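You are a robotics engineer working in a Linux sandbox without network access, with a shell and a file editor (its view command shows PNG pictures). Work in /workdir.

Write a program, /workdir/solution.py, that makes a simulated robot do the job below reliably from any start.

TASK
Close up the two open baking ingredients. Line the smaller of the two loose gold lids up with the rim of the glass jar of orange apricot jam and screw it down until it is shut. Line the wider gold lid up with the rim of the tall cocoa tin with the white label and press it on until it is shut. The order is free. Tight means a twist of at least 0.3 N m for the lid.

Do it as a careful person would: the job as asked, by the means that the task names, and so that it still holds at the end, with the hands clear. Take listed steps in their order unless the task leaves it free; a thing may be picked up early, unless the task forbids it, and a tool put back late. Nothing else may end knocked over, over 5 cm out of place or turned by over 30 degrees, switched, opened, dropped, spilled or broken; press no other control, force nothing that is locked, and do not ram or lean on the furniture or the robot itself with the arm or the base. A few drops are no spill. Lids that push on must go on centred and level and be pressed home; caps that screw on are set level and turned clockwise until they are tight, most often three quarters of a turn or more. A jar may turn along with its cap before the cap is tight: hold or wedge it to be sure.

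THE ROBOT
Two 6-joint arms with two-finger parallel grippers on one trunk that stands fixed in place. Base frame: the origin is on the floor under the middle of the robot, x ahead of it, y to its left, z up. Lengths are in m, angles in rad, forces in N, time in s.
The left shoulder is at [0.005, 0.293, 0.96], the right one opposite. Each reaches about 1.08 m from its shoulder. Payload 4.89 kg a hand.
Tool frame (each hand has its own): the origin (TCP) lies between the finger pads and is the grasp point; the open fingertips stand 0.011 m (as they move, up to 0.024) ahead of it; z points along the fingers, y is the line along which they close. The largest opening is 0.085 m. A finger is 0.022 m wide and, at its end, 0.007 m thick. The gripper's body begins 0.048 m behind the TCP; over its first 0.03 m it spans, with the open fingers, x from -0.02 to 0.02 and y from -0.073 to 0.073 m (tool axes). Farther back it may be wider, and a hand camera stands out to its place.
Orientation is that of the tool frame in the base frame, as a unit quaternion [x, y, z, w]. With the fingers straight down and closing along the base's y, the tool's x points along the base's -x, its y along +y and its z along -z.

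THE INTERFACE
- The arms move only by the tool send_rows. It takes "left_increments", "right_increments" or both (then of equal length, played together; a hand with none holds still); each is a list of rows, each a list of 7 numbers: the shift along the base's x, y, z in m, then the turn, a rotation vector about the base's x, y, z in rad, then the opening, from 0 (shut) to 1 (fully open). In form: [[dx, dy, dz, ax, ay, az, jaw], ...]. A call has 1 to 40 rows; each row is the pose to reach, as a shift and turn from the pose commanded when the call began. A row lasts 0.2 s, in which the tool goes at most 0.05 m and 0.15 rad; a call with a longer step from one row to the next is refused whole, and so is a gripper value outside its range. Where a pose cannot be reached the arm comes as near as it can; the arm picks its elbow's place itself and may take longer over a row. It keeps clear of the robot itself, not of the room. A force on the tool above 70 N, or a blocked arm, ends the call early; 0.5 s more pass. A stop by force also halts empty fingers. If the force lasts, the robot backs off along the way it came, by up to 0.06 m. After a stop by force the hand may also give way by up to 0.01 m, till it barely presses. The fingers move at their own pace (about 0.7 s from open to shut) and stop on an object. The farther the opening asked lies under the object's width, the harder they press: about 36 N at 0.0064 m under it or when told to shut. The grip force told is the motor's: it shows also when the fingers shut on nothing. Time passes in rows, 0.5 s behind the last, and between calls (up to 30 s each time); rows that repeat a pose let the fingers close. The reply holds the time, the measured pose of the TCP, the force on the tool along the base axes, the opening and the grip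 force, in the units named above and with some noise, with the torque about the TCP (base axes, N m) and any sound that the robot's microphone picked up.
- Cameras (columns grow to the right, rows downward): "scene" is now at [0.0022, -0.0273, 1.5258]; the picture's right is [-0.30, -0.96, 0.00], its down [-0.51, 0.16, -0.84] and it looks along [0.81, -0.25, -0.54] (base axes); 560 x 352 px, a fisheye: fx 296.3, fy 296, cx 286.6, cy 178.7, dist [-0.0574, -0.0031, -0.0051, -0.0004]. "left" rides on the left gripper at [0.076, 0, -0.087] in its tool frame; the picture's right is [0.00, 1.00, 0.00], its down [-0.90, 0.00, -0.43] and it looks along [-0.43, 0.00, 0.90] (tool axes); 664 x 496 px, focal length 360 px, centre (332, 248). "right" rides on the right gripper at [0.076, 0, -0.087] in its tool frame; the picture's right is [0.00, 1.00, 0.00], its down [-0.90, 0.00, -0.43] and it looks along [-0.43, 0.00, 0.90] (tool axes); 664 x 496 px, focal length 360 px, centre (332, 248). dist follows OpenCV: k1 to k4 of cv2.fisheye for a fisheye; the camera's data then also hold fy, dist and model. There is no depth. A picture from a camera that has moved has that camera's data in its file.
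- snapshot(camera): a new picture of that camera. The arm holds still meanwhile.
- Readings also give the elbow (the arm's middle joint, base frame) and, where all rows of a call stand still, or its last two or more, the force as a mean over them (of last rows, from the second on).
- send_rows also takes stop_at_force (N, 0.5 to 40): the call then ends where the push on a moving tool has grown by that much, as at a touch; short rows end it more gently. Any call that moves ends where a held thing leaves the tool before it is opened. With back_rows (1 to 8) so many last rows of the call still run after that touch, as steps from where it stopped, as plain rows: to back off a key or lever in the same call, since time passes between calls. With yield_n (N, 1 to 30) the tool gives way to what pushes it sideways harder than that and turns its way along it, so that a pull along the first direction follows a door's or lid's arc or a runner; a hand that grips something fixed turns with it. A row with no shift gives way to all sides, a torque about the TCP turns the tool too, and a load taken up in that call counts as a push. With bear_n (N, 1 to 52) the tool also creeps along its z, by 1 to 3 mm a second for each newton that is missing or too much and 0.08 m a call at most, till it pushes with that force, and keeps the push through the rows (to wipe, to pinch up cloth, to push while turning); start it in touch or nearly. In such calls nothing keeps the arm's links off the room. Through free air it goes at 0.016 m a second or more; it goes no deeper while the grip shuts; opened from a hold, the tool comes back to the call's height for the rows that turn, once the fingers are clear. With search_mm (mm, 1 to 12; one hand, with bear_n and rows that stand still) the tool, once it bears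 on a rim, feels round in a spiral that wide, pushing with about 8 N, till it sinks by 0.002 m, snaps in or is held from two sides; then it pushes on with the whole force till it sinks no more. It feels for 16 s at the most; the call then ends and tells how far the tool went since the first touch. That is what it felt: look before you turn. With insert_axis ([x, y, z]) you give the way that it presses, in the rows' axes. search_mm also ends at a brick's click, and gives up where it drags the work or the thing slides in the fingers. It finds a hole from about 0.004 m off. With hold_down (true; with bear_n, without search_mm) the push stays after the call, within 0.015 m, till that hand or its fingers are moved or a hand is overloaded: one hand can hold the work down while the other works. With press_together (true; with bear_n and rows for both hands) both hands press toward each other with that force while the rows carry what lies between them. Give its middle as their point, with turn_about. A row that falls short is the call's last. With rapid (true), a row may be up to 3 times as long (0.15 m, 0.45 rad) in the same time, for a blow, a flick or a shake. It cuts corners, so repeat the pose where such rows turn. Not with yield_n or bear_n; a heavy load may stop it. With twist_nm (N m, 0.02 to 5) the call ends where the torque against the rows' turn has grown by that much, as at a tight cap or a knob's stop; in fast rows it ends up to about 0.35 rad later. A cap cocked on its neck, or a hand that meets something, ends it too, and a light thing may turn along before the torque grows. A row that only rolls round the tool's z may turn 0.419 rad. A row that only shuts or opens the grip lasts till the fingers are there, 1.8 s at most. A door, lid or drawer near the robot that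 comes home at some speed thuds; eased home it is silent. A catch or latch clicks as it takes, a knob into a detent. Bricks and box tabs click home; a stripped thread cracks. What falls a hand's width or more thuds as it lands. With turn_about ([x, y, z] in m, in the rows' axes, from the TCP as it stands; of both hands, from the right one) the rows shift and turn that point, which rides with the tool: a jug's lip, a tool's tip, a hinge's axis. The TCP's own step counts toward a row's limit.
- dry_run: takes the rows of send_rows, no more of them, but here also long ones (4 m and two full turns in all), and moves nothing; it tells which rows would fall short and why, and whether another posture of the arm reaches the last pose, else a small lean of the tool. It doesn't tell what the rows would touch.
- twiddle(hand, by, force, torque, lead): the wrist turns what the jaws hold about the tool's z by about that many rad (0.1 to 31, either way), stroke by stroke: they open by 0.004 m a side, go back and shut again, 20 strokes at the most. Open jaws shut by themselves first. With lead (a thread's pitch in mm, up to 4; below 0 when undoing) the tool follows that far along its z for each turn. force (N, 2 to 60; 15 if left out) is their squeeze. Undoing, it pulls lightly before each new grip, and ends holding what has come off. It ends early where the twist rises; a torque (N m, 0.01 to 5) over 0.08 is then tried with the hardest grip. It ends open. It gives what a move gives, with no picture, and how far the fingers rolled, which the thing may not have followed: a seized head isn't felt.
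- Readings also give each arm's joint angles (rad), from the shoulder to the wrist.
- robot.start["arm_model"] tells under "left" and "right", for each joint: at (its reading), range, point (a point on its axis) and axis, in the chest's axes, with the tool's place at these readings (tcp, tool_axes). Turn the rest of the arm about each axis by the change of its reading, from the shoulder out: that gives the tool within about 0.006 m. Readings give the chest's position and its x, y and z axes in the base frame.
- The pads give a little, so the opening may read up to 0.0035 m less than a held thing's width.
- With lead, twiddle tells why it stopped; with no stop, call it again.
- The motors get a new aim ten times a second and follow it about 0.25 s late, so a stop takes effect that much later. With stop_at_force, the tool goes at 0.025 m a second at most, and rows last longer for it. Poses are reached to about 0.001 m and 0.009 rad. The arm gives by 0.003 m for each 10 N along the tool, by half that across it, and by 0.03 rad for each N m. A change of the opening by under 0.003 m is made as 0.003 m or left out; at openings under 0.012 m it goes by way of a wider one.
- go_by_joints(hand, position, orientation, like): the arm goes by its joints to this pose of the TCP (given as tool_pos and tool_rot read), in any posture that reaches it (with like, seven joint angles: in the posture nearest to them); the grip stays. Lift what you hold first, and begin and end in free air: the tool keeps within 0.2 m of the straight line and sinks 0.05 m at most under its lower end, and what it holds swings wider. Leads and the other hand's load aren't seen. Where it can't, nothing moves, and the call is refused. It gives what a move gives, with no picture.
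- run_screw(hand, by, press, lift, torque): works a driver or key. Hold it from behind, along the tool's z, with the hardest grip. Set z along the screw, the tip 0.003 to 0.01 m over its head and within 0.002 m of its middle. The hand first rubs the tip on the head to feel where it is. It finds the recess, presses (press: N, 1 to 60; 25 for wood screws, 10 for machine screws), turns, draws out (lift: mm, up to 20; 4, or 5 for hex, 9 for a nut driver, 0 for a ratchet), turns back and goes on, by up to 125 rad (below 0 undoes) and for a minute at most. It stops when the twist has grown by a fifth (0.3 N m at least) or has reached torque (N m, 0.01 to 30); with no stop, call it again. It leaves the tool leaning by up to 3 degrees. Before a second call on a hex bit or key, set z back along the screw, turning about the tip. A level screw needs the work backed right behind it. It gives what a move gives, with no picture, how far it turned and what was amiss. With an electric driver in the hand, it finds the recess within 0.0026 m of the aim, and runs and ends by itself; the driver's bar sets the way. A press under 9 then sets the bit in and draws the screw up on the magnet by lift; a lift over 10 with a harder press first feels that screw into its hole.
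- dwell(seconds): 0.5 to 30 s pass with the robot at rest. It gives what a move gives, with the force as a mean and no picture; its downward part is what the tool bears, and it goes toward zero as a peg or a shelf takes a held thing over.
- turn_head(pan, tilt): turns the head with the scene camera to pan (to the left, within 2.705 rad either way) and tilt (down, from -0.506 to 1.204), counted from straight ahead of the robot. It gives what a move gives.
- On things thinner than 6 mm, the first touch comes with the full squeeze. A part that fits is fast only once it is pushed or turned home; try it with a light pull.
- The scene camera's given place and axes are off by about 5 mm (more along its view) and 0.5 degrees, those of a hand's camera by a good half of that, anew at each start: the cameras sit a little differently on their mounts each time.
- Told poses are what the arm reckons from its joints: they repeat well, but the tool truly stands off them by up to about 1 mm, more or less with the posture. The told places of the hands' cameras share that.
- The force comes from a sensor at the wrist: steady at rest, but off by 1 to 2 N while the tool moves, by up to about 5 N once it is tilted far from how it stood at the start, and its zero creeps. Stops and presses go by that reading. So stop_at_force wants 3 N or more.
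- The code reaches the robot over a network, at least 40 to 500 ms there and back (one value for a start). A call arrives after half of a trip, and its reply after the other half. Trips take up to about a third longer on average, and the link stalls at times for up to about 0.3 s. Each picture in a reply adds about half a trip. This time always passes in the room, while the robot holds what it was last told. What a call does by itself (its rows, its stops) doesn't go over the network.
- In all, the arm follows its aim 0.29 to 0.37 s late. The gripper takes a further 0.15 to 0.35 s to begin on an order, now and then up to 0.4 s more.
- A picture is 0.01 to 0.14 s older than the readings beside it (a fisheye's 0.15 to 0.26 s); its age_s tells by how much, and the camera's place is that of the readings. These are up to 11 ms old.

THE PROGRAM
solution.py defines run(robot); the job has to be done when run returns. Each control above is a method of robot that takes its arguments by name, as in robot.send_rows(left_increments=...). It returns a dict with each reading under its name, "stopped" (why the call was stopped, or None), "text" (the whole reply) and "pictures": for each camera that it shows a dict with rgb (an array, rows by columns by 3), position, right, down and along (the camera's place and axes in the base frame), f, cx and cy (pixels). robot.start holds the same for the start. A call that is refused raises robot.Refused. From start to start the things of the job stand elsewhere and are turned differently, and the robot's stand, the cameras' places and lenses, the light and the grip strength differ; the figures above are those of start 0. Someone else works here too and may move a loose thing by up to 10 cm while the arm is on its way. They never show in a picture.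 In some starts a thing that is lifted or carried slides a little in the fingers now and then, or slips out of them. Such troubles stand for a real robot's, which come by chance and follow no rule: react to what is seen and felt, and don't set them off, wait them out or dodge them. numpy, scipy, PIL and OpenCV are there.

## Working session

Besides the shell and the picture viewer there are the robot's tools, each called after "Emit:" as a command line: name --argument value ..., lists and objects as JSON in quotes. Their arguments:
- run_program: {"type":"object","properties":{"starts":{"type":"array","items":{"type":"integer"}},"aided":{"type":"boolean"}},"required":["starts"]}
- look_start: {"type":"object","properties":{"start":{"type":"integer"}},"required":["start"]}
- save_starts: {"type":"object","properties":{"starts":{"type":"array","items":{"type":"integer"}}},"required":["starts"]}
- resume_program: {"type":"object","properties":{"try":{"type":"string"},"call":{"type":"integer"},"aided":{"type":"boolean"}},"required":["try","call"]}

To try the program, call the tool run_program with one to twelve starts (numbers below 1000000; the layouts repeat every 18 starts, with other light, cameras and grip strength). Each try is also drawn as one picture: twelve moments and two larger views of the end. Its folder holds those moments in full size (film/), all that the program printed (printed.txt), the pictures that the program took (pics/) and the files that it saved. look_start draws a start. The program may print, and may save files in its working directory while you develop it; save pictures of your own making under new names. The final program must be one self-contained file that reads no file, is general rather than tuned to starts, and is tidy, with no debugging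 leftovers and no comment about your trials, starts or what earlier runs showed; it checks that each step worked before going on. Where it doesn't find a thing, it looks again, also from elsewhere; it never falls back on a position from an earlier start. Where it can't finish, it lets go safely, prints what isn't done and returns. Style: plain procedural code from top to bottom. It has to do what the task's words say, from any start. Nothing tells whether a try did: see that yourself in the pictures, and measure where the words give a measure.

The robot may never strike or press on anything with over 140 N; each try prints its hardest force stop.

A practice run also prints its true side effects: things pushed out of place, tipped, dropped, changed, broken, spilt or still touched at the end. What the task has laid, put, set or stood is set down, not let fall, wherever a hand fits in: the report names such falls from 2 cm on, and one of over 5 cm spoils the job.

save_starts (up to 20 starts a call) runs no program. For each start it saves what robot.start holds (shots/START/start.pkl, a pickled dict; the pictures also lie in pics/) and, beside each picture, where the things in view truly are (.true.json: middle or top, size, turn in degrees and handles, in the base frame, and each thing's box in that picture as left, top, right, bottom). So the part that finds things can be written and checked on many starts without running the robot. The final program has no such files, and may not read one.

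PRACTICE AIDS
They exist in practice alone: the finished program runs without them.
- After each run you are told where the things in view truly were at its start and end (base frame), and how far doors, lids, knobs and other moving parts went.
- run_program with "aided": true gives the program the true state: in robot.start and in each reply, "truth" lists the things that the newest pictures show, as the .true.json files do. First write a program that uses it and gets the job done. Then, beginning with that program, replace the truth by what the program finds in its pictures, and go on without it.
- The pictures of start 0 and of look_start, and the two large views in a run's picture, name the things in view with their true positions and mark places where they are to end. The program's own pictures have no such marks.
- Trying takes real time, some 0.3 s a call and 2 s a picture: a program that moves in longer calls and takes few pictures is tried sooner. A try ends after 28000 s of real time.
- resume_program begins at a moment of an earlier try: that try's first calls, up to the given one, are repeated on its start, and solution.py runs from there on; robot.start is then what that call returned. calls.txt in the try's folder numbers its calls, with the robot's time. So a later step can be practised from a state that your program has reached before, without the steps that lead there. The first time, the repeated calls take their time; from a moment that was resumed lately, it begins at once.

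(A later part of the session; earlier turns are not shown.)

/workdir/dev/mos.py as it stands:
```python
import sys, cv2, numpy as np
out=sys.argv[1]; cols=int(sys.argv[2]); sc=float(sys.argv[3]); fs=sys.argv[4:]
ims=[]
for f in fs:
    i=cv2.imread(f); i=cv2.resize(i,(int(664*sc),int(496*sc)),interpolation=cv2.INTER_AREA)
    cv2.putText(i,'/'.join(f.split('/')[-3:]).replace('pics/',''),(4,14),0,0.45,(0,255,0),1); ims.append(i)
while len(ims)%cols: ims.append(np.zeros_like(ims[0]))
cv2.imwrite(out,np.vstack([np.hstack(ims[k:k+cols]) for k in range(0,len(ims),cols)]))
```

Emit:
run_program --starts '[0]'

```text
start 0: the program ran to its end; ended at 32 s after 25 calls; force stops 0; side effects: none; picture: runs/006_start0/film.png
truly, at the start (base frame, m): apricot jam jar middle [0.775, -0.369, 0.951], turned 165.0 degrees; cocoa tin middle [0.78, 0.02, 0.963], turned -90.0 degrees; lid middle [0.68, 0.13, 0.909], turned -90.0 degrees; lid middle [0.67, -0.04, 0.907], turned -90.0 degrees
truly, at the end (base frame, m): apricot jam jar middle [0.775, -0.369, 0.951], turned 165.0 degrees; cocoa tin middle [0.78, 0.02, 0.963], turned -90.0 degrees; lid middle [0.68, 0.13, 0.909], turned -90.0 degrees; lid middle [0.67, -0.04, 0.907], turned -90.0 degrees; teaspoon middle [0.884, -0.049, 0.942], turned 23.0 degrees; pastry brush middle [0.912, 0.105, 0.906], turned 4.0 degrees; side plate middle [0.908, 0.279, 0.916], turned -70.0 degrees; small bowl middle [0.922, -0.033, 0.925], turned -90.0 degrees; side plate middle [0.908, 0.28, 0.91], turned -90.0 degrees
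0 [-0.2  0.4  0.3] [ 5.  6. -2.] [-0.1  0.6 -0.4] [ 4.  3. -1.]
1 [0.4 0.6 0.1] [ 4.  3. -1.] [0.4 0.6 0.2] [ 4.  3. -1.]
2 [-0.6  0.2 -0.6] [ 4.  3. -1.] [-0.6  0.2 -0.7] [ 4.  3. -1.]
3 [-0.  -0.4  0.1] [-2.  1.  1.] [ 0.1 -0.1  0.2] [-3.  4. -1.]
4 [ 0.   0.9 -0.2] [-3.  4. -1.] [ 0.   0.9 -0.3] [-3.  4. -1.]
5 [-0.5  0.7 -0.3] [-3.  4. -1.] [ 0.4  0.2 -0.1] [-3.  4. -1.]
6 [ 0.4  0.6 -0.3] [-4. -1. -3.] [-0.   0.7 -0.2] [-4.  1. -3.]
7 [-0.1  0.1 -0.1] [-2.  2. -3.] [ 0.   0.2 -0.1] [-4.  1. -3.]
8 [-0.4 -0.4  0.5] [-4.  1. -3.] [-0.5 -0.4  0.4] [-4. -1. -3.]
 t 24.2 [0.6002, 0.1203, 1.1494] [0.0, 1.0, 0.002, 0.0] F [0.0, 0.1, 0.7] M [-0.04, -0.01, 0.02] w 0.0852 0.1 []
 t 27.8 [0.6001, -0.15, 1.1996] [-0.602, 0.603, 0.37, 0.371] F [-3.0, 0.9, 0.1] M [-0.01, -0.15, -0.33] w 0.0852 0.0 []
 t 31.2 [0.6003, 0.1202, 1.1498] [0.708, -0.707, 0.0, 0.0] F [0.0, 0.2, 0.4] M [-0.06, 0.02, -0.01] w 0.0852 0.0 []
{'stopped': None, 'text': 'left hand would fall short: row 1 (row 1: joint 3 at its end (1 is at the shoulder); short by 0.006 m and 0.0 rad; no clear posture reaches the last pose from here; it does with the tool turned by [-0.192, -0.192, 0.0] rad about the base axes)', 'left hand would fall short': 'row 1 (row 1: joint 3 at its end (1 is at the shoulder); short by 0.006 m and 0.0 rad; no clear posture reaches the last pose from here; it does with the tool turned by [-0.192, -0.192, 0.0] rad about the base axes)', 'pictures': {}}
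{'stopped': None, 'text': 'every row is in reach', 'every row is in reach': '', 'pictures': {}}
```

```bash
cd /workdir; P=runs/006_start0/pics; python3 dev/mos.py m.png 2 1 $(ls $P/*_right.png | sed -n '2,3p')
```

```text
(no output)
```

View /workdir/m.png

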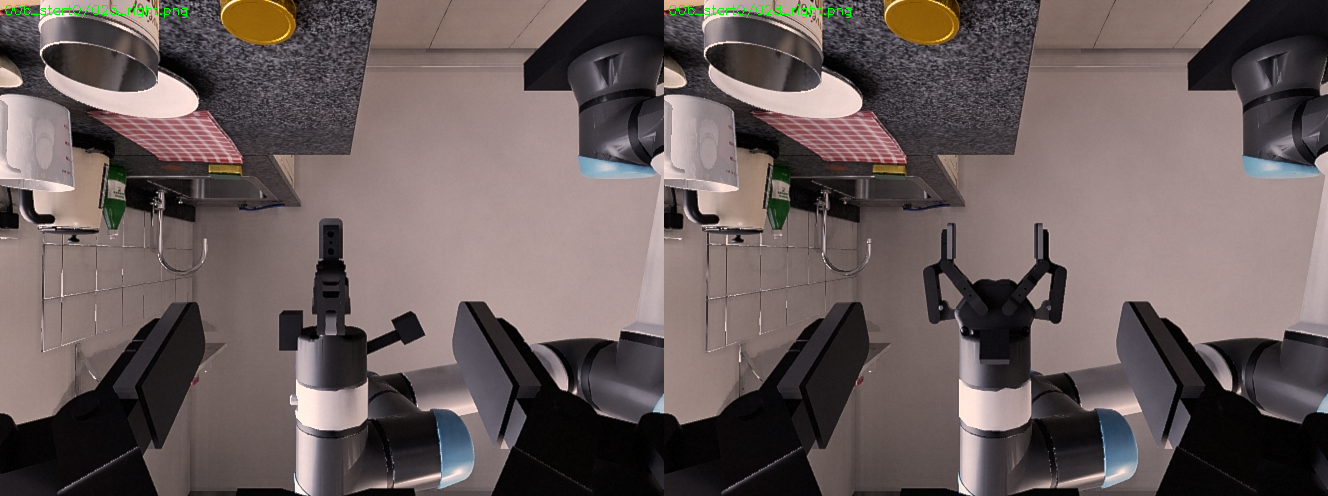

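```bash
cd /workdir; cat > dev/aided1.py <<'E'
import numpy as np, pickle
from scipy.spatial.transform import Rotation as Rot
DOWN = Rot.from_quat([0,1,0,0])
UP=np.array([0,0,1.0])
S={'cmd':{}, 'jaw':{'left':1.0,'right':1.0},'truth':{},'log':[],'n':0}
BASE={'left':np.array([0.06,0.42,0.96]),'right':np.array([0.06,-0.42,0.96])}
def pose(h):
    r=S['r']; return np.array(r[h+'_tool_pos']), Rot.from_quat(r[h+'_tool_rot'])
def note(r):
    if 'left_tool_pos' in r: S['r']=r
    for t in r.get('truth',[]):
        n=t['name']
        if n=='lid': n='wide' if max(t['size'])>0.075 else 'small'
        n={'cocoa tin':'tin','apricot jam jar':'jar'}.get(n,n)
        old=S['truth'].get(n)
        if old and n in('tin','jar','wide','small') and n!=S.get('held') and np.linalg.norm(np.subtract(old['centre'],t['centre']))>0.004:
            print('   MOVED',n,old['centre'],'->',t['centre'],'tilt',t['tilt'],'yaw',old['yaw'],t['yaw'],'t',S['r']['time_s'])
        S['truth'][n]=t
    return r
def extra(r): return [l[:90] for l in r['text'].split('\n') if not l.startswith(('left_','right_','chest','head','time_s','left joints','right joints'))]
def brief(tag,h):
    r=S['r']; print(tag,'t',r['time_s'],r[h+'_tool_pos'],'F',r[h+'_wrist_force'],'M',r[h+'_moment'],'w',r[h+'_grip_width'],r[h+'_finger_force'],extra(r))
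def sync(h): S['cmd'][h]=pose(h)
def move(robot,h,p=None,rot=None,jaw=None,step=0.045,turn=0.14,hold=0,tag=None,**kw):
    p0,r0=S['cmd'][h]
    p=p0 if p is None else np.asarray(p,float); rot=r0 if rot is None else rot
    if jaw is not None: S['jaw'][h]=jaw
    d=p-p0; a=(rot*r0.inv()).as_rotvec()
    n=int(max(1,np.ceil(np.linalg.norm(d)/step),np.ceil(np.linalg.norm(a)/turn)))
    rows=[[*map(float,d*k/n),*map(float,a*k/n),float(S['jaw'][h])] for k in range(1,n+1)]
    r=note(robot.send_rows(**{h+'_increments':rows+[rows[-1]]*hold},**kw))
    S['cmd'][h]=(p,rot)
    if r['stopped']: sync(h)
    if 'bear_n' in kw: S['cmd'][h]=(pose(h)[0]-UP*0.0003*max(0,r[h+'_wrist_force'][2]),S['cmd'][h][1])
    if tag or extra(r): brief(tag,h)
    return r
def snap(robot,h,tag):
    r=note(robot.snapshot(camera=h)); p=r['pictures'][h]
    seen=[t['name'] for t in r['truth']]
    S['log'].append(dict(tag=tag,hand=h,pic=p,truth=dict(S['truth']),seen=seen,tcp=S['r'][h+'_tool_pos'],rot=S['r'][h+'_tool_rot'],width=S['r'][h+'_grip_width'],t=S['r']['time_s']))
    return p
def T(n): return np.array(S['truth'][n]['centre'])
def rot_of(yaw,tilt=0): return Rot.from_rotvec([0,0,yaw])*Rot.from_rotvec([0,-tilt,0])*DOWN
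def spare(h,p,rot):
    z=rot.apply([0,0,1]); w=np.asarray(p)-0.242*z-BASE[h]
    rho=np.hypot(w[0],w[1]); az=np.arctan2(w[1],w[0])+(1 if h=='left' else -1)*np.arcsin(0.134/rho)
    f=np.array([np.cos(az),np.sin(az),0]); n=np.cross(UP,f); u=np.cross(z,n); u/=np.linalg.norm(u)
    q=w-0.1*u
    return 0.817-np.hypot(q@f,q[2])
def az(h,p): return np.arctan2(p[1]-BASE[h][1],p[0]-BASE[h][0])
def inhand(h,n):
    p,r=pose(h); t=S['truth'][n]; print('   inhand',n,np.round((T(n)-p)*1e3,1),'tilt',t['tilt'],'w',S['r'][h+'_grip_width'],S['r'][h+'_finger_force'],'t',S['r']['time_s']); return T(n)-p
HOME={'left':[0.45,0.3,1.2],'right':[0.45,-0.4,1.2]}
def fetch(robot,h,n,goal,rot,yaw):
    fwd=np.array([np.cos(yaw),np.sin(yaw),0])
    for k in range(4):
        c=T(n); move(robot,h,[c[0],c[1],1.10],rot,1); snap(robot,h,n+'_high')
        if np.linalg.norm(T(n)-c)>0.004: continue
        move(robot,h,[c[0],c[1],0.97],rot); snap(robot,h,n+'_mid')
        if np.linalg.norm(T(n)-c)>0.004:
            move(robot,h,[c[0],c[1],1.10]); continue
        move(robot,h,[c[0],c[1],0.94],rot); snap(robot,h,n+'_low')
        if np.linalg.norm(T(n)-c)>0.004:
            move(robot,h,[c[0],c[1],1.10]); continue
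        break
    if n=='wide':
        move(robot,h,[c[0],c[1],0.915],step=0.002,stop_at_force=4,tag='down')
        move(robot,h,S['cmd'][h][0]+UP*0.002,jaw=0,hold=2,tag='grip')
    else:
        move(robot,h,[c[0],c[1],0.9195],jaw=0.9,step=0.005,stop_at_force=4)
        move(robot,h,jaw=0,hold=2,tag='grip')
    S['held']=n
    snap(robot,h,n+'_gripped'); inhand(h,n)
    move(robot,h,[c[0],c[1],0.96],step=0.02); snap(robot,h,n+'_lift1'); o=inhand(h,n)
    if np.linalg.norm(o)>0.04: return None
    move(robot,h,[c[0],c[1],1.08]); snap(robot,h,n+'_lift2'); o=inhand(h,n)
    if np.linalg.norm(o)>0.04: return None
    top=S['truth'][goal]['foot_top_z'][1]
    for k in range(3):
        g=T(goal)
        side=np.cross(UP,fwd)*(1 if h=='left' else -1)
        move(robot,h,np.array([g[0],g[1],1.075])+0.075*side); snap(robot,h,goal+'_beside'); o=inhand(h,n)
        if np.linalg.norm(o)>0.04: return None
        if np.linalg.norm(T(goal)-g)>0.004: continue
        move(robot,h,np.array([g[0],g[1],top+0.03])-o); snap(robot,h,goal+'_hover'); o=inhand(h,n)
        if np.linalg.norm(o)>0.04: return None
        if np.linalg.norm(T(goal)-g)<0.004: break
    g=T(goal)
    move(robot,h,np.array([g[0],g[1],top+0.018])-o)
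    move(robot,h,np.array([g[0],g[1],top-0.015])-o,step=0.002,stop_at_force=4,tag='touch')
    snap(robot,h,goal+'_touch'); o=inhand(h,n); print('   lid-goal',np.round((T(n)-T(goal))*1e3))
    if np.linalg.norm(o)>0.04: return None
    return o
def job(robot):
    note(robot.start)
    for h in BASE: sync(h)
    for h,y in (('left',0.17),('right',-0.30)):
        move(robot,h,[0.70,y,1.22],rot_of(0,-0.0)); snap(robot,h,'survey0')
        s=1 if h=='left' else -1
        move(robot,h,[0.70,y,1.16],rot_of(s*1.2)); snap(robot,h,'survey1')
        move(robot,h,[0.70,y-s*0.08,1.16],rot_of(-s*1.4)); snap(robot,h,'survey2')
        move(robot,h,[0.62,y-s*0.1,1.2],rot_of(0,-0.35)); snap(robot,h,'survey3')
        move(robot,h,HOME[h],rot_of(0))
    print({n:S['truth'][n]['centre'] for n in ('tin','jar','wide','small') if n in S['truth']})
    for attempt in range(3):
        g=T('tin')
        for tilt in np.radians([0,5,10,15,20,25,30]):
            ok=[h for h in BASE if spare(h,[g[0],g[1],1.075],rot_of(az(h,g),tilt))>0.01]
            if ok: break
        h=ok[0]; yaw=az(h,g); print('TIN',h,'tilt',np.degrees(tilt))
        o=fetch(robot,h,'wide','tin',rot_of(yaw,tilt),yaw)
        if o is not None:
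            move(robot,h,hold=5,bear_n=8,tag='bear8')
            move(robot,h,hold=5,bear_n=25,tag='bear25')
            move(robot,h,pose(h)[0]); move(robot,h,jaw=1,hold=1)
        else: print('LOST',S['truth']['wide'])
        S['held']=None
        p=pose(h)[0]; move(robot,h,[p[0]-0.0,p[1],1.08],jaw=1); snap(robot,h,'tin_done'); print('   lid-goal',np.round((T('wide')-T('tin'))*1e3),S['truth']['wide']['tilt'])
        move(robot,h,HOME[h],rot_of(0))
        if o is not None: break
        snap(robot,h,'after_loss')
        if S['truth']['wide']['tilt']>20: break
    h='right'
    for attempt in range(3):
        yaw=0.9
        o=fetch(robot,h,'small','jar',rot_of(yaw),yaw)
        if o is not None:
            move(robot,h,hold=4,bear_n=15,tag='bear15')
            y0=S['truth']['small']['yaw']; j0=S['truth']['jar']['yaw']
            move(robot,h,rot=rot_of(yaw-2.8),turn=0.14,bear_n=20,twist_nm=0.25,tag='run')
            move(robot,h,hold=4,bear_n=50,tag='bear50')
            for k in range(7):
                r=move(robot,h,rot=Rot.from_rotvec([0,0,-0.2])*S['cmd'][h][1],turn=0.07,bear_n=50,tag='tight') if k<7 else None
                snap(robot,h,'screw'); t=S['truth']; print('   cap',(y0-t['small']['yaw'])%360,'jar',(j0-t['jar']['yaw'])%360,'dz',round((T('small')[2]-pose(h)[0][2])*1e3,1),'q6',S['r'][h+'_joint angles'][-1])
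                if 8<(j0-t['jar']['yaw'])%360<180: break
            move(robot,h,pose(h)[0]); move(robot,h,jaw=1,hold=1)
        else: print('LOST',S['truth']['small'])
        S['held']=None
        p=pose(h)[0]; move(robot,h,[p[0],p[1],1.08],jaw=1); snap(robot,h,'jar_done'); print('   lid-goal',np.round((T('small')-T('jar'))*1e3),S['truth']['small']['tilt'])
        move(robot,h,rot=rot_of(-1.0))
        move(robot,h,HOME[h],rot_of(0))
        if o is not None: break
        snap(robot,h,'after_loss')
        if S['truth']['small']['tilt']>20: break
def run(robot):
    import io,contextlib,traceback
    buf=io.StringIO()
    with contextlib.redirect_stdout(buf):
        try: job(robot)
        except Exception: traceback.print_exc(file=buf)
    open('log.txt','w').write(buf.getvalue())
    pickle.dump(S['log'],open('log.pkl','wb'))
E
cp dev/aided1.py solution.py
```

```text
(no output)
```

Emit:
run_program --starts '[1,4]' --aided true

```text
start 1: the program ran to its end; ended at 120 s after 93 calls; force stops 0; side effects: none; picture: runs/007_start1/film.png
truly, at the start (base frame, m): apricot jam jar middle [0.598, -0.276, 0.951], turned -135.0 degrees; cocoa tin middle [0.563, -0.157, 0.963], turned 131.0 degrees; lid middle [0.63, 0.13, 0.909], turned -90.0 degrees; lid middle [0.62, -0.04, 0.907], turned -90.0 degrees
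truly, at the end (base frame, m): apricot jam jar middle [0.598, -0.276, 0.951], turned -135.0 degrees; cocoa tin middle [0.563, -0.157, 0.963], turned 131.0 degrees; lid middle [0.563, -0.157, 1.02], turned -89.0 degrees
truly, parts that move: top drawer slides from 0 (shut) to 475 (open) mm: 0 at the start, 0 to 0 on the way, 0 at the end; second drawer slides from 0 (shut) to 475 (open) mm: 0 at the start, 0 to 0 on the way, 0 at the end; left middle cupboard door turns from 0 (shut) to 108 (open) degrees: 0 at the start, 0 to 0 on the way, 0 at the end

start 4: the program ran to its end; ended at 115 s after 76 calls; force stops 0; side effects: none; picture: runs/007_start4/film.png
truly, at the start (base frame, m): apricot jam jar middle [0.824, -0.192, 0.951], turned -14.0 degrees; cocoa tin middle [0.83, 0.02, 0.963], turned -90.0 degrees; lid middle [0.72, -0.04, 0.907], turned -90.0 degrees
truly, at the end (base frame, m): apricot jam jar middle [0.826, -0.188, 0.951], turned -33.0 degrees; cocoa tin middle [0.833, 0.018, 0.963], turned -89.0 degrees
truly, parts that move: top drawer slides from 0 (shut) to 475 (open) mm: 0 at the start, 0 to 0 on the way, 0 at the end; second drawer slides from 0 (shut) to 475 (open) mm: 0 at the start, 0 to 0 on the way, 0 at the end; left middle cupboard door turns from 0 (shut) to 108 (open) degrees: 0 at the start, 0 to 0 on the way, 0 at the end
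```

```bash
cd /workdir; cat runs/*_start4/log.txt | cut -c1-170; df -h . | tail -1; du -sh runs/*_start4
```

```text
{'tin': [0.83, 0.02, 0.963], 'jar': [0.824, -0.192, 0.951], 'wide': [0.73, 0.13, 0.909], 'small': [0.72, -0.04, 0.907]}
TIN left tilt 10.0
down t 42.3 [0.7301, 0.1305, 0.9152] F [0.5, 0.2, 0.8] M [-0.01, 0.09, -0.01] w 0.0852 0.1 []
grip t 43.8 [0.7301, 0.1305, 0.9174] F [1.0, 0.1, 0.1] M [0.0, 0.14, 0.01] w 0.0852 42.6 []
   inhand wide [-0.1 -1.5 -6.4] tilt 0 w 0.0852 42.6 t 43.8
   inhand wide [-0.2 -0.6 -7.5] tilt 0 w 0.0843 42.6 t 45.7
   inhand wide [-1.5 -0.7 -6.2] tilt 4 w 0.084 42.3 t 47.5
   inhand wide [-1.  -0.1 -6. ] tilt 4 w 0.084 42.5 t 49.6
   inhand wide [-0.7  0.1 -6. ] tilt 4 w 0.084 42.8 t 51.3
touch t 54.8 [0.8309, 0.0203, 1.0439] F [0.6, 0.3, 1.1] M [-0.04, 0.11, 0.01] w 0.084 43.0 ['stopped in row 6 (left hand): the force on the tool changed by as much as was
   inhand wide [-0.9 -0.3 -5.9] tilt 4 w 0.084 43.0 t 54.8
   lid-goal [ 0.  0. 75.]
bear8 t 57.3 [0.832, 0.0186, 1.0323] F [-1.0, 1.0, 2.2] M [0.08, 0.12, 0.02] w 0.084 42.2 []
bear25 t 59.4 [0.8337, 0.0185, 1.0258] F [-5.6, 4.6, 22.3] M [0.0, 0.27, 0.01] w 0.084 43.1 ['heard: snap']
   lid-goal [ 0.  0. 57.] 0
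grip t 80.1 [0.7205, -0.0393, 0.9194] F [0.2, 0.3, 0.4] M [-0.04, 0.03, 0.02] w 0.0612 42.7 []
   inhand small [ -0.5  -0.7 -12.4] tilt 1 w 0.0612 42.7 t 80.1
   inhand small [ -0.8  -0.9 -11.7] tilt 1 w 0.0612 42.7 t 81.9
   inhand small [ -1.3  -0.7 -11.7] tilt 1 w 0.0612 42.9 t 83.8
   inhand small [ -0.9  -0.5 -12.6] tilt 1 w 0.0612 42.6 t 86.2
   inhand small [ -1.1  -0.6 -12.2] tilt 1 w 0.0612 42.9 t 88.0
touch t 92.5 [0.8251, -0.1912, 1.0146] F [0.3, 0.0, 1.2] M [0.0, 0.07, 0.01] w 0.0612 42.5 ['stopped in row 12 (right hand): the force on the tool changed by as much as w
   inhand small [ -1.1  -0.8 -11.6] tilt 1 w 0.0612 42.5 t 92.5
   lid-goal [-1.  0. 51.]
bear15 t 94.8 [0.8253, -0.1915, 1.0145] F [0.2, -2.8, 14.5] M [0.04, 0.3, 0.07] w 0.0612 42.4 []
   MOVED jar [0.825, -0.192, 0.952] -> [0.825, -0.188, 0.952] tilt 0 yaw -14.0 -23.0 t 99.7
run t 99.7 [0.8245, -0.1903, 1.0131] F [-4.8, -0.5, 20.2] M [-0.07, 0.03, 0.07] w 0.0612 42.6 []
bear50 t 101.5 [0.8244, -0.1903, 1.0004] F [-4.3, 0.9, 39.6] M [0.12, 0.47, 0.04] w 0.0609 42.3 []
tight t 103.2 [0.8253, -0.1901, 1.0] F [-2.9, -0.3, 50.1] M [0.26, 0.43, 0.63] w 0.0609 43.1 []
   cap 171.0 jar 19.0 dz 1.0 q6 2.199
   lid-goal [ 0.  0. 50.] 0
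/dev/vda        252G  1.6G   80G   2% /
49M	runs/007_start4
```

```bash
cd /workdir; cat runs/*_start1/log.txt | cut -c1-170
```

```text
{'tin': [0.563, -0.157, 0.963], 'jar': [0.598, -0.276, 0.951], 'wide': [0.63, 0.13, 0.909], 'small': [0.62, -0.04, 0.907]}
TIN left tilt 0.0
down t 39.7 [0.6301, 0.1293, 0.9243] F [0.4, 0.2, 0.5] M [-0.02, 0.07, 0.0] w 0.0852 0.0 ['stopped in row 10 (left hand): the force on the tool changed by as much as was 
grip t 41.7 [0.6306, 0.13, 0.9278] F [1.4, 0.4, 2.4] M [0.0, 0.1, -0.01] w 0.0816 36.5 []
   inhand wide [ -0.6   1.  -18.8] tilt 0 w 0.0816 36.5 t 41.7
   inhand wide [ -0.2   0.7 -19.1] tilt 0 w 0.0816 36.4 t 42.9
   inhand wide [  0.2   0.5 -18.6] tilt 0 w 0.0816 36.3 t 44.2
   inhand wide [  0.6   0.7 -18.8] tilt 0 w 0.0816 36.4 t 47.1
   inhand wide [  0.4   0.8 -18.6] tilt 0 w 0.0816 36.6 t 48.3
touch t 51.4 [0.5625, -0.1566, 1.0537] F [0.2, 0.2, 1.1] M [-0.04, 0.09, 0.0] w 0.0816 36.0 ['stopped in row 8 (left hand): the force on the tool changed by as much as wa
   inhand wide [  0.5   0.6 -18.7] tilt 1 w 0.0816 36.0 t 51.4
   lid-goal [ 0.  1. 72.]
bear8 t 53.5 [0.5626, -0.1571, 1.0405] F [0.9, -1.0, 3.6] M [0.08, 0.1, 0.01] w 0.0816 36.1 []
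bear25 t 55.4 [0.5628, -0.1573, 1.0391] F [-1.2, -0.4, 24.1] M [0.02, 0.19, 0.0] w 0.0816 36.7 ['heard: snap']
   lid-goal [ 0.  0. 57.] 0
None t 69.6 [0.6197, -0.0389, 0.9348] F [-0.2, 0.8, -0.5] M [-0.11, -0.01, -0.04] w 0.0771 0.1 ['stopped in row 4 (right hand): the force on the tool changed by as much a
grip t 71.5 [0.6199, -0.0389, 0.9382] F [-0.1, 0.4, 0.1] M [-0.04, 0.04, 0.0] w 0.0 27.0 ['stopped in row 1 (right hand): the held thing left the tool; the commanded pose
   inhand small [ -0.9  -0.1 -31.2] tilt 0 w 0.0 27.0 t 71.5
   inhand small [ -1.1   0.7 -53.4] tilt 0 w 0.0 30.2 t 72.7
LOST {'name': 'lid', 'centre': [0.619, -0.039, 0.907], 'size': [0.061, 0.061, 0.014], 'yaw': -90.0, 'tilt': 0, 'foot_top_z': [0.9, 0.914]}
   lid-goal [ 21. 237. -44.] 0
None t 89.0 [0.6196, -0.0389, 0.9336] F [-0.5, 0.8, 0.1] M [-0.14, -0.04, -0.05] w 0.0768 0.1 ['stopped in row 4 (right hand): the force on the tool changed by as much as
grip t 91.8 [0.6195, -0.0388, 0.9379] F [-1.3, -0.1, 8.9] M [-0.07, 0.0, -0.01] w 0.0 27.2 []
   inhand small [  0.5  -1.2 -30.9] tilt 0 w 0.0 27.2 t 91.8
None t 93.0 [0.6183, -0.039, 0.96] F [-0.1, 0.3, -0.7] M [-0.05, -0.02, 0.0] w 0.0 28.8 ['stopped in row 2 (right hand): the held thing left the tool; the commanded pose 
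   inhand small [  1.7  -1.  -53. ] tilt 0 w 0.0 28.8 t 93.0
LOST {'name': 'lid', 'centre': [0.62, -0.04, 0.907], 'size': [0.061, 0.061, 0.014], 'yaw': -90.0, 'tilt': 0, 'foot_top_z': [0.9, 0.914]}
   lid-goal [ 22. 236. -44.] 0
None t 109.0 [0.6203, -0.0402, 0.9371] F [-0.3, 1.8, -0.2] M [-0.23, -0.03, -0.06] w 0.0768 0.1 ['stopped in row 3 (right hand): the force on the tool changed by as much 
grip t 111.3 [0.6205, -0.0403, 0.9381] F [-0.3, 1.6, 1.8] M [-0.17, -0.02, -0.02] w 0.0 27.2 []
   inhand small [ -2.5   2.3 -31.1] tilt 0 w 0.0 27.2 t 111.3
None t 112.4 [0.6201, -0.0403, 0.9599] F [-0.1, 0.5, -1.1] M [-0.08, -0.02, -0.02] w 0.0 29.6 ['stopped in row 2 (right hand): the held thing left the tool; the commanded
   inhand small [ -2.1   2.3 -52.9] tilt 0 w 0.0 29.6 t 112.4
LOST {'name': 'lid', 'centre': [0.618, -0.038, 0.907], 'size': [0.061, 0.061, 0.014], 'yaw': -90.0, 'tilt': 0, 'foot_top_z': [0.9, 0.914]}
   lid-goal [ 20. 238. -44.] 0
```

```bash
cd /workdir; tail -16 runs/007_start4/calls.txt | tr '\n' ';'; python3 - <<'E'
s=open('dev/aided1.py').read()
s=s[:s.index('def job(robot)')]
s+='''
def st(robot,h):
    snap(robot,h,'screw'); t=S['truth']; print('   rel',(t['jar']['yaw']-t['small']['yaw']+14-90+360)%360,'cap',t['small']['yaw'],t['small']['foot_top_z'],'jar',t['jar']['yaw'],t['jar']['centre'],t['jar']['tilt'],'q6',S['r'][h+'_joint angles'][-1])
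def run(robot):
    note(robot.start); h='right'; sync(h); S['jaw'][h]=0
    brief('start',h); st(robot,h)
    move(robot,h,pose(h)[0]+UP*0.0); move(robot,h,jaw=0.85,hold=1)
    move(robot,h,rot=rot_of(0.9),turn=0.4)
    move(robot,h,jaw=0,hold=1,tag='regrip')
    move(robot,h,hold=3,bear_n=22,tag='bear')
    move(robot,h,rot=rot_of(0.9-2.0),turn=0.1,bear_n=22,twist_nm=0.15,tag='run'); st(robot,h)
    sync(h); move(robot,h,pose(h)[0]+UP*0.005,tag='unload'); move(robot,h,jaw=0.85,hold=1,tag='open')
    c=T('small')
    move(robot,h,[c[0],c[1],1.04],rot_of(0.0),turn=0.4)
    move(robot,h,jaw=0.042/0.085,hold=2,tag='narrow')
    move(robot,h,[c[0],c[1],1.015],step=0.003,stop_at_force=4,tag='touch')
    move(robot,h,hold=6,bear_n=50,tag='bear50'); st(robot,h)
    for k in range(6):
        move(robot,h,rot=Rot.from_rotvec([0,0,-0.1])*S['cmd'][h][1],turn=0.04,bear_n=50,tag='tight'); st(robot,h)
    move(robot,h,hold=3,bear_n=50,tag='still'); st(robot,h)
    move(robot,h,pose(h)[0]+UP*0.03,step=0.01,tag='off'); st(robot,h)
'''
open('solution.py','w').write(s)
E
```

```text
61 88.0 s send_rows;62 88.2 s snapshot;63 89.4 s send_rows;64 92.5 s send_rows;65 92.8 s snapshot;66 94.8 s send_rows;67 99.7 s send_rows;68 101.5 s send_rows;69 103.2 s send_rows;70 103.5 s snapshot;71 104.7 s send_rows;72 107.4 s send_rows;73 108.7 s send_rows;74 109.0 s snapshot;75 111.6 s send_rows;76 114.6 s send_rows;
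```

Emit:
resume_program --try "007_start4" --call 67 --aided true

```text
start 4: the program crashed; ended at 116 s after 11 calls; force stops 0; side effects: none; picture: runs/008_start4/film.png
truly, at the start (base frame, m): apricot jam jar middle [0.824, -0.192, 0.951], turned -14.0 degrees; cocoa tin middle [0.83, 0.02, 0.963], turned -90.0 degrees; lid middle [0.72, -0.04, 0.907], turned -90.0 degrees
truly, at the end (base frame, m): apricot jam jar middle [0.827, -0.189, 0.951], turned -25.0 degrees; cocoa tin middle [0.833, 0.018, 0.963], turned -89.0 degrees; lid middle [0.827, -0.189, 1.001], turned 100.0 degrees; teaspoon middle [0.934, -0.049, 0.942], turned 23.0 degrees; lid middle [0.833, 0.018, 1.02], turned -84.0 degrees; fruit cake middle [1.036, -0.2, 0.93]; cake tin middle [1.035, -0.2, 0.937], turned -90.0 degrees; small bowl middle [0.972, -0.033, 0.925], turned -90.0 degrees; pastry brush middle [0.962, 0.105, 0.906], turned 4.0 degrees; cherry dish middle [1.122, 0.095, 0.915], turned -90.0 degrees
truly, parts that move: top drawer slides from 0 (shut) to 475 (open) mm: 0 at the start, 0 to 0 on the way, 0 at the end; second drawer slides from 0 (shut) to 475 (open) mm: 0 at the start, 0 to 0 on the way, 0 at the end; left middle cupboard door turns from 0 (shut) to 108 (open) degrees: 0 at the start, 0 to 0 on the way, 0 at the end
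start t 99.7 [0.8247, -0.1904, 1.013] F [-4.8, -0.5, 20.2] M [-0.07, 0.03, 0.07] w 0.0612 42.5 []
   rel 152.0 cap 109.0 [0.994, 1.008] jar -23.0 [0.825, -0.188, 0.952] 0 q6 2.019
regrip t 108.7 [0.8251, -0.1908, 1.0026] F [-0.6, 0.4, 0.0] M [-0.03, -0.02, 0.0] w 0.0609 42.8 []
bear t 110.3 [0.8246, -0.1903, 1.0024] F [-5.8, 1.1, 21.7] M [-0.04, 0.14, -0.02] w 0.0609 42.8 []
run t 111.8 [0.8261, -0.1904, 1.0024] F [1.3, -1.0, 2.9] M [0.04, 0.06, -0.03] w 0.0609 42.2 ['stopped in row 3 (right hand): the torque grew by the amount asked; the commanded pose is ']
   rel 159.0 cap 100.0 [0.994, 1.008] jar -25.0 [0.827, -0.189, 0.952] 0 q6 -0.614
unload t 113.3 [0.8254, -0.1903, 1.0043] F [0.2, 0.2, -5.1] M [-0.02, 0.02, 0.0] w 0.0609 42.1 []
open t 115.4 [0.8256, -0.1903, 1.0052] F [0.1, 0.0, 0.2] M [0.01, 0.02, 0.01] w 0.0724 0.1 []
Traceback (most recent call last):
  File "solution.py", line 107, in run
    move(robot,h,[c[0],c[1],1.04],rot_of(0.0),turn=0.4)
    ~~~~^^^^^^^^^^^^^^^^^^^^^^^^^^^^^^^^^^^^^^^^^^^^^^^
  File "solution.py", line 31, in move
    r=note(robot.send_rows(**{h+'_increments':rows+[rows[-1]]*hold},**kw))
           ~~~~~~~~~~~~~~~^^^^^^^^^^^^^^^^^^^^^^^^^^^^^^^^^^^^^^^^^^^^^^^
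Refused: row 1 steps farther than a row can; nothing moved
```

```bash
cd /workdir; head -12 runs/008_start4/printed.txt | cut -c1-200
```

```text
start t 99.7 [0.8247, -0.1904, 1.013] F [-4.8, -0.5, 20.2] M [-0.07, 0.03, 0.07] w 0.0612 42.5 []
   rel 152.0 cap 109.0 [0.994, 1.008] jar -23.0 [0.825, -0.188, 0.952] 0 q6 2.019
regrip t 108.7 [0.8251, -0.1908, 1.0026] F [-0.6, 0.4, 0.0] M [-0.03, -0.02, 0.0] w 0.0609 42.8 []
bear t 110.3 [0.8246, -0.1903, 1.0024] F [-5.8, 1.1, 21.7] M [-0.04, 0.14, -0.02] w 0.0609 42.8 []
run t 111.8 [0.8261, -0.1904, 1.0024] F [1.3, -1.0, 2.9] M [0.04, 0.06, -0.03] w 0.0609 42.2 ['stopped in row 3 (right hand): the torque grew by the amount asked; the commanded pose is ']
   rel 159.0 cap 100.0 [0.994, 1.008] jar -25.0 [0.827, -0.189, 0.952] 0 q6 -0.614
unload t 113.3 [0.8254, -0.1903, 1.0043] F [0.2, 0.2, -5.1] M [-0.02, 0.02, 0.0] w 0.0609 42.1 []
open t 115.4 [0.8256, -0.1903, 1.0052] F [0.1, 0.0, 0.2] M [0.01, 0.02, 0.01] w 0.0724 0.1 []
Traceback (most recent call last):
```

```bash
cd /workdir; python3 - <<'E'
s=open('dev/aided1.py').read()
s=s[:s.index('def job(robot)')]
s+='''
def st(robot,h):
    snap(robot,h,'screw'); t=S['truth']; print('   rel',(t['jar']['yaw']-t['small']['yaw']+14-90+360)%360,'cap',t['small']['yaw'],t['small']['foot_top_z'],'jar',t['jar']['yaw'],t['jar']['centre'],t['jar']['tilt'],'q6',S['r'][h+'_joint angles'][-1])
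def unload(robot,h):
    sync(h); move(robot,h,pose(h)[0]+UP*0.0005*max(0,S['r'][h+'_wrist_force'][2]),tag='unload'); sync(h)
def run(robot):
    note(robot.start); h='right'; sync(h); S['jaw'][h]=0
    brief('start',h); st(robot,h)
    unload(robot,h); move(robot,h,jaw=0.85,hold=1,tag='open')
    move(robot,h,rot=rot_of(0.9),turn=0.3); sync(h); c=T('small')
    move(robot,h,[c[0],c[1],1.0135],rot_of(0.9))
    move(robot,h,jaw=0,hold=1,tag='regrip')
    move(robot,h,hold=3,bear_n=22,tag='bear')
    move(robot,h,rot=rot_of(0.9-2.0),turn=0.1,bear_n=22,twist_nm=0.15,tag='run'); st(robot,h)
    unload(robot,h); move(robot,h,jaw=0.85,hold=1,tag='open')
    c=T('small')
    move(robot,h,[c[0],c[1],1.04],rot_of(0.0)); sync(h)
    move(robot,h,[c[0],c[1],1.04],rot_of(0.0),jaw=0.042/0.085,hold=2,tag='narrow')
    move(robot,h,[c[0],c[1],1.015],step=0.003,stop_at_force=4,tag='touch')
    move(robot,h,hold=6,bear_n=50,tag='bear50'); st(robot,h)
    for k in range(6):
        move(robot,h,rot=Rot.from_rotvec([0,0,-0.1])*S['cmd'][h][1],turn=0.04,bear_n=50,tag='tight'); st(robot,h)
    move(robot,h,hold=3,bear_n=50,tag='still'); st(robot,h)
    unload(robot,h)
    move(robot,h,pose(h)[0]+UP*0.03,step=0.01,tag='off'); st(robot,h)
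'''
open('solution.py','w').write(s)
E
```

```text
(no output)
```

Emit:
resume_program --try "007_start4" --call 67 --aided true

```text
start 4: the program ran to its end; ended at 147 s after 33 calls; force stops 0; side effects: jam/cap is still touched; picture: runs/009_start4/film.png
truly, at the start (base frame, m): apricot jam jar middle [0.824, -0.192, 0.951], turned -14.0 degrees; cocoa tin middle [0.83, 0.02, 0.963], turned -90.0 degrees; lid middle [0.72, -0.04, 0.907], turned -90.0 degrees
truly, at the end (base frame, m): apricot jam jar middle [0.826, -0.188, 0.952], turned -24.0 degrees; cocoa tin middle [0.833, 0.018, 0.963], turned -89.0 degrees; lid middle [0.826, -0.189, 1.0], turned -4.0 degrees; teaspoon middle [0.934, -0.049, 0.942], turned 23.0 degrees; lid middle [0.833, 0.018, 1.02], turned -84.0 degrees; fruit cake middle [1.036, -0.2, 0.93]; cake tin middle [1.035, -0.2, 0.937], turned -90.0 degrees; small bowl middle [0.972, -0.033, 0.925], turned -90.0 degrees; pastry brush middle [0.962, 0.105, 0.906], turned 4.0 degrees; cherry dish middle [1.122, 0.095, 0.915], turned -90.0 degrees
.9, 22.1] M [0.05, 0.25, 0.03] w 0.0609 42.8 []
run t 116.1 [0.8261, -0.1893, 1.0134] F [0.1, 0.3, 3.1] M [-0.03, 0.05, -0.06] w 0.0609 41.8 ['stopped in row 20 (right hand): the torque grew by the amount asked; the commanded pose is']
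   rel 251.0 cap 12.0 [0.993, 1.007] jar -21.0 [0.826, -0.188, 0.951] 0 q6 0.927
unload t 118.4 [0.8262, -0.1893, 1.0137] F [0.3, 0.2, -2.4] M [-0.03, 0.05, 0.01] w 0.0609 41.9 []
open t 121.0 [0.8254, -0.1891, 1.0146] F [0.6, -0.1, 0.0] M [0.02, 0.1, 0.0] w 0.0728 0.0 []
narrow t 124.6 [0.8264, -0.1881, 1.0396] F [0.2, 0.1, -0.2] M [-0.02, 0.03, 0.01] w 0.0417 0.0 []
touch t 126.6 [0.8263, -0.1881, 1.0284] F [0.4, -0.1, 0.9] M [0.01, 0.07, 0.01] w 0.0417 0.1 ['stopped in row 6 (right hand): the force on the tool changed by as much as was asked; the ']
bear50 t 129.6 [0.826, -0.188, 1.0263] F [-1.5, -1.6, 47.6] M [-0.02, 0.34, 0.01] w 0.0461 15.1 []
   rel 251.0 cap 12.0 [0.993, 1.007] jar -21.0 [0.826, -0.188, 0.951] 0 q6 0.133
tight t 131.5 [0.8262, -0.1883, 1.0261] F [-1.9, -1.8, 50.8] M [-0.06, 0.36, 0.35] w 0.0464 17.5 []
   rel 255.0 cap 7.0 [0.992, 1.007] jar -22.0 [0.826, -0.188, 0.951] 0 q6 0.215
tight t 133.3 [0.8263, -0.1882, 1.0261] F [-1.7, -1.8, 48.6] M [-0.08, 0.36, 0.47] w 0.0464 16.5 []
   rel 260.0 cap 2.0 [0.992, 1.007] jar -22.0 [0.826, -0.188, 0.951] 0 q6 0.314
tight t 135.2 [0.8265, -0.1882, 1.0259] F [-2.1, -3.6, 50.0] M [-0.17, 0.37, 0.5] w 0.0467 17.2 []
   rel 264.0 cap -3.0 [0.992, 1.007] jar -23.0 [0.826, -0.188, 0.951] 0 q6 0.412
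tight t 137.0 [0.8267, -0.189, 1.0252] F [0.1, -4.0, 48.5] M [-0.08, 0.29, 0.44] w 0.0473 17.9 []
   rel 265.0 cap -4.0 [0.992, 1.007] jar -23.0 [0.826, -0.188, 0.951] 0 q6 0.515
tight t 138.9 [0.8266, -0.1876, 1.024] F [-1.5, -2.1, 47.2] M [0.04, 0.33, 0.23] w 0.0485 20.1 []
   rel 265.0 cap -4.0 [0.992, 1.007] jar -23.0 [0.826, -0.188, 0.951] 0 q6 0.623
tight t 140.8 [0.8269, -0.1872, 1.0103] F [0.5, 0.6, 25.2] M [-0.07, 0.18, 0.11] w 0.0564 18.5 []
   rel 264.0 cap -4.0 [0.992, 1.006] jar -24.0 [0.826, -0.188, 0.951] 0 q6 0.728
still t 142.9 [0.8278, -0.1864, 0.9826] F [2.0, 2.0, 21.1] M [-0.19, 0.1, 0.01] w 0.0808 1.0 []
   rel 264.0 cap -4.0 [0.992, 1.007] jar -24.0 [0.826, -0.188, 0.951] 0 q6 0.731
unload t 144.4 [0.8272, -0.1868, 0.986] F [3.6, 1.9, 9.2] M [-0.08, 0.09, -0.01] w 0.0792 3.6 []
off t 146.1 [0.8268, -0.1864, 1.0164] F [1.7, 2.9, 8.5] M [0.0, 0.06, -0.01] w 0.0476 3.0 []
   rel 264.0 cap -4.0 [0.992, 1.007] jar -24.0 [0.826, -0.188, 0.952] 0 q6 0.731
```

```bash
cd /workdir; head -14 runs/009_start4/printed.txt | cut -c1-200
```

```text
start t 99.7 [0.8247, -0.1904, 1.013] F [-4.8, -0.5, 20.2] M [-0.07, 0.03, 0.07] w 0.0612 42.5 []
   rel 152.0 cap 109.0 [0.994, 1.008] jar -23.0 [0.825, -0.188, 0.952] 0 q6 2.019
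unload t 101.1 [0.8252, -0.1908, 1.0132] F [-0.3, 0.4, 2.5] M [0.03, -0.04, 0.01] w 0.0612 42.4 []
open t 102.8 [0.8252, -0.1902, 1.0121] F [0.4, 0.2, -0.2] M [-0.03, 0.07, 0.01] w 0.0721 0.2 []
regrip t 109.3 [0.8251, -0.188, 1.0144] F [1.0, -0.7, 2.3] M [0.07, 0.06, 0.0] w 0.0609 42.6 []
bear t 111.0 [0.825, -0.1881, 1.0144] F [-0.1, -0.9, 22.1] M [0.05, 0.25, 0.03] w 0.0609 42.8 []
run t 116.1 [0.8261, -0.1893, 1.0134] F [0.1, 0.3, 3.1] M [-0.03, 0.05, -0.06] w 0.0609 41.8 ['stopped in row 20 (right hand): the torque grew by the amount asked; the commanded pose is']
   rel 251.0 cap 12.0 [0.993, 1.007] jar -21.0 [0.826, -0.188, 0.951] 0 q6 0.927
unload t 118.4 [0.8262, -0.1893, 1.0137] F [0.3, 0.2, -2.4] M [-0.03, 0.05, 0.01] w 0.0609 41.9 []
open t 121.0 [0.8254, -0.1891, 1.0146] F [0.6, -0.1, 0.0] M [0.02, 0.1, 0.0] w 0.0728 0.0 []
narrow t 124.6 [0.8264, -0.1881, 1.0396] F [0.2, 0.1, -0.2] M [-0.02, 0.03, 0.01] w 0.0417 0.0 []
touch t 126.6 [0.8263, -0.1881, 1.0284] F [0.4, -0.1, 0.9] M [0.01, 0.07, 0.01] w 0.0417 0.1 ['stopped in row 6 (right hand): the force on the tool changed by as much as was asked; the ']
bear50 t 129.6 [0.826, -0.188, 1.0263] F [-1.5, -1.6, 47.6] M [-0.02, 0.34, 0.01] w 0.0461 15.1 []
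   rel 251.0 cap 12.0 [0.993, 1.007] jar -21.0 [0.826, -0.188, 0.951] 0 q6 0.133
```

```bash
cd /workdir; sed -n '66,82p' runs/009_start4/calls.txt | tr '\n' ';'; python3 - <<'E'
s=open('solution.py').read()
s=s[:s.index('def run(robot)')]
s+='''
def run(robot):
    note(robot.start); h='right'; sync(h); S['jaw'][h]=0.85
    brief('start',h); st(robot,h)
    for w in (0.02,0.03):
        c=T('small')
        move(robot,h,[c[0],c[1],1.04],rot_of(0.0)); sync(h)
        move(robot,h,[c[0],c[1],1.04],rot_of(0.0),jaw=w/0.085,hold=2,tag='narrow')
        move(robot,h,[c[0],c[1],1.015],step=0.003,stop_at_force=4,tag='touch')
        move(robot,h,hold=6,bear_n=52,tag='bear50')
        for k in range(5):
            move(robot,h,rot=Rot.from_rotvec([0,0,-0.12])*S['cmd'][h][1],turn=0.04,bear_n=52,tag='tight'); st(robot,h)
        unload(robot,h)
        move(robot,h,pose(h)[0]+UP*0.02,step=0.01); st(robot,h)
'''
open('solution.py','w').write(s)
E
```

```text
66 94.8 s send_rows;67 99.7 s send_rows;68 99.9 s snapshot;69 101.1 s send_rows;70 102.8 s send_rows;71 105.7 s send_rows;72 106.8 s send_rows;73 109.3 s send_rows;74 111.0 s send_rows;75 116.1 s send_rows;76 116.3 s snapshot;77 118.4 s send_rows;78 121.0 s send_rows;79 123.1 s send_rows;80 124.6 s send_rows;81 126.6 s send_rows;82 129.6 s send_rows;
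```

Emit:
resume_program --try "009_start4" --call 78 --aided true

```text
start 4: the program ran to its end; ended at 164 s after 35 calls; force stops 0; side effects: jam/cap is still touched; picture: runs/010_start4/film.png
truly, at the start (base frame, m): apricot jam jar middle [0.824, -0.192, 0.951], turned -14.0 degrees; cocoa tin middle [0.83, 0.02, 0.963], turned -90.0 degrees; lid middle [0.72, -0.04, 0.907], turned -90.0 degrees
truly, at the end (base frame, m): apricot jam jar middle [0.826, -0.189, 0.951], turned -27.0 degrees; cocoa tin middle [0.833, 0.018, 0.963], turned -89.0 degrees; lid middle [0.826, -0.189, 0.999], turned -11.0 degrees; teaspoon middle [0.934, -0.049, 0.942], turned 23.0 degrees; lid middle [0.833, 0.018, 1.02], turned -84.0 degrees; fruit cake middle [1.036, -0.2, 0.93]; cake tin middle [1.035, -0.2, 0.937], turned -90.0 degrees; small bowl middle [0.972, -0.033, 0.925], turned -90.0 degrees; pastry brush middle [0.962, 0.105, 0.906], turned 4.0 degrees; cherry dish middle [1.122, 0.095, 0.915], turned -90.0 degrees
1886, 1.0297] F [-1.1, -1.5, 52.5] M [-0.16, 0.4, 0.41] w 0.0189 6.3 []
   rel 260.0 cap 2.0 [0.992, 1.007] jar -22.0 [0.826, -0.188, 0.951] 0 q6 0.353
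tight t 135.6 [0.8265, -0.189, 1.0297] F [1.0, -3.7, 52.5] M [-0.16, 0.38, 0.45] w 0.0184 5.1 []
   rel 260.0 cap 1.0 [0.992, 1.007] jar -23.0 [0.826, -0.188, 0.951] 0 q6 0.475
tight t 137.5 [0.8267, -0.1896, 1.0296] F [0.9, -5.3, 52.0] M [-0.23, 0.37, 0.43] w 0.0184 4.3 []
   rel 261.0 cap 0.0 [0.992, 1.007] jar -23.0 [0.826, -0.188, 0.951] 0 q6 0.592
tight t 139.4 [0.8272, -0.1902, 1.0296] F [1.0, -4.9, 52.0] M [-0.28, 0.35, 0.45] w 0.0184 4.5 []
   rel 260.0 cap 0.0 [0.992, 1.007] jar -24.0 [0.826, -0.188, 0.951] 0 q6 0.712
unload t 140.9 [0.827, -0.1902, 1.0302] F [1.5, -3.2, 8.3] M [-0.19, 0.07, 0.04] w 0.0172 0.6 []
None t 142.2 [0.826, -0.1876, 1.0446] F [0.4, 0.2, -0.1] M [-0.02, 0.06, -0.01] w 0.0201 0.0 ['stopped in row 3 (right hand): the held thing left the tool; the commanded pose is now the']
   rel 261.0 cap -1.0 [0.993, 1.007] jar -24.0 [0.826, -0.188, 0.951] 0 q6 0.724
narrow t 146.0 [0.8261, -0.1875, 1.0394] F [0.6, -0.2, 0.1] M [0.03, 0.1, 0.0] w 0.0299 0.0 []
touch t 148.0 [0.826, -0.1873, 1.0297] F [-0.2, -0.4, 1.6] M [0.02, 0.08, 0.02] w 0.0299 0.0 ['stopped in row 7 (right hand): the force on the tool changed by as much as was asked; the ']
bear50 t 151.0 [0.8259, -0.187, 1.0278] F [-2.1, -0.8, 49.8] M [-0.03, 0.28, 0.0] w 0.0332 13.1 []
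tight t 153.4 [0.8268, -0.1861, 1.0134] F [2.2, 2.2, 31.8] M [0.05, 0.13, 0.04] w 0.0517 21.5 []
   rel 261.0 cap -1.0 [0.992, 1.007] jar -24.0 [0.826, -0.188, 0.951] 0 q6 0.239
tight t 155.2 [0.8267, -0.1867, 0.984] F [1.9, 1.6, 14.1] M [-0.06, 0.01, 0.09] w 0.0775 0.7 []
   rel 261.0 cap -1.0 [0.993, 1.007] jar -24.0 [0.826, -0.188, 0.951] 0 q6 0.361
tight t 157.1 [0.8275, -0.1866, 0.9815] F [2.2, 2.4, 40.2] M [-0.16, 0.12, 0.2] w 0.0831 1.7 []
   rel 261.0 cap -1.0 [0.992, 1.007] jar -24.0 [0.826, -0.188, 0.951] 0 q6 0.476
tight t 158.9 [0.8281, -0.1861, 0.9795] F [4.2, 2.8, 49.4] M [-0.19, 0.27, 0.48] w 0.0881 3.1 []
   rel 263.0 cap -4.0 [0.992, 1.007] jar -25.0 [0.826, -0.188, 0.951] 0 q6 0.588
tight t 161.0 [0.8283, -0.1865, 0.9794] F [2.5, 1.0, 51.7] M [-0.26, 0.26, 0.57] w 0.0881 2.9 []
   rel 268.0 cap -10.0 [0.992, 1.006] jar -26.0 [0.826, -0.189, 0.951] 0 q6 0.705
unload t 162.5 [0.8275, -0.187, 0.9804] F [4.2, 1.1, 9.6] M [-0.07, 0.11, 0.05] w 0.0876 3.1 []
   rel 268.0 cap -11.0 [0.992, 1.007] jar -27.0 [0.826, -0.189, 0.951] 0 q6 0.723
```

```bash
cd /workdir; head -16 runs/010_start4/printed.txt | cut -c1-130
```

```text
start t 121.0 [0.8254, -0.189, 1.0146] F [0.6, -0.1, 0.0] M [0.02, 0.1, 0.0] w 0.0728 0.0 []
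   rel 251.0 cap 12.0 [0.993, 1.007] jar -21.0 [0.826, -0.188, 0.951] 0 q6 0.925
narrow t 125.0 [0.8262, -0.1881, 1.0398] F [0.8, 0.1, -0.1] M [-0.02, 0.11, -0.01] w 0.0201 0.2 []
touch t 126.9 [0.8262, -0.188, 1.0304] F [0.1, 0.0, 0.9] M [0.0, 0.03, 0.02] w 0.0201 0.0 ['stopped in row 6 (right hand): the for
bear50 t 129.8 [0.8258, -0.1878, 1.0295] F [-2.1, -1.4, 51.0] M [-0.08, 0.26, 0.02] w 0.0201 11.7 []
tight t 131.5 [0.8259, -0.188, 1.0295] F [-1.3, -1.6, 51.0] M [-0.08, 0.36, 0.34] w 0.0196 10.2 []
   rel 256.0 cap 6.0 [0.992, 1.007] jar -22.0 [0.826, -0.188, 0.951] 0 q6 0.23
tight t 133.6 [0.8263, -0.1886, 1.0297] F [-1.1, -1.5, 52.5] M [-0.16, 0.4, 0.41] w 0.0189 6.3 []
   rel 260.0 cap 2.0 [0.992, 1.007] jar -22.0 [0.826, -0.188, 0.951] 0 q6 0.353
tight t 135.6 [0.8265, -0.189, 1.0297] F [1.0, -3.7, 52.5] M [-0.16, 0.38, 0.45] w 0.0184 5.1 []
   rel 260.0 cap 1.0 [0.992, 1.007] jar -23.0 [0.826, -0.188, 0.951] 0 q6 0.475
tight t 137.5 [0.8267, -0.1896, 1.0296] F [0.9, -5.3, 52.0] M [-0.23, 0.37, 0.43] w 0.0184 4.3 []
   rel 261.0 cap 0.0 [0.992, 1.007] jar -23.0 [0.826, -0.188, 0.951] 0 q6 0.592
tight t 139.4 [0.8272, -0.1902, 1.0296] F [1.0, -4.9, 52.0] M [-0.28, 0.35, 0.45] w 0.0184 4.5 []
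   rel 260.0 cap 0.0 [0.992, 1.007] jar -24.0 [0.826, -0.188, 0.951] 0 q6 0.712
unload t 140.9 [0.827, -0.1902, 1.0302] F [1.5, -3.2, 8.3] M [-0.19, 0.07, 0.04] w 0.0172 0.6 []
```

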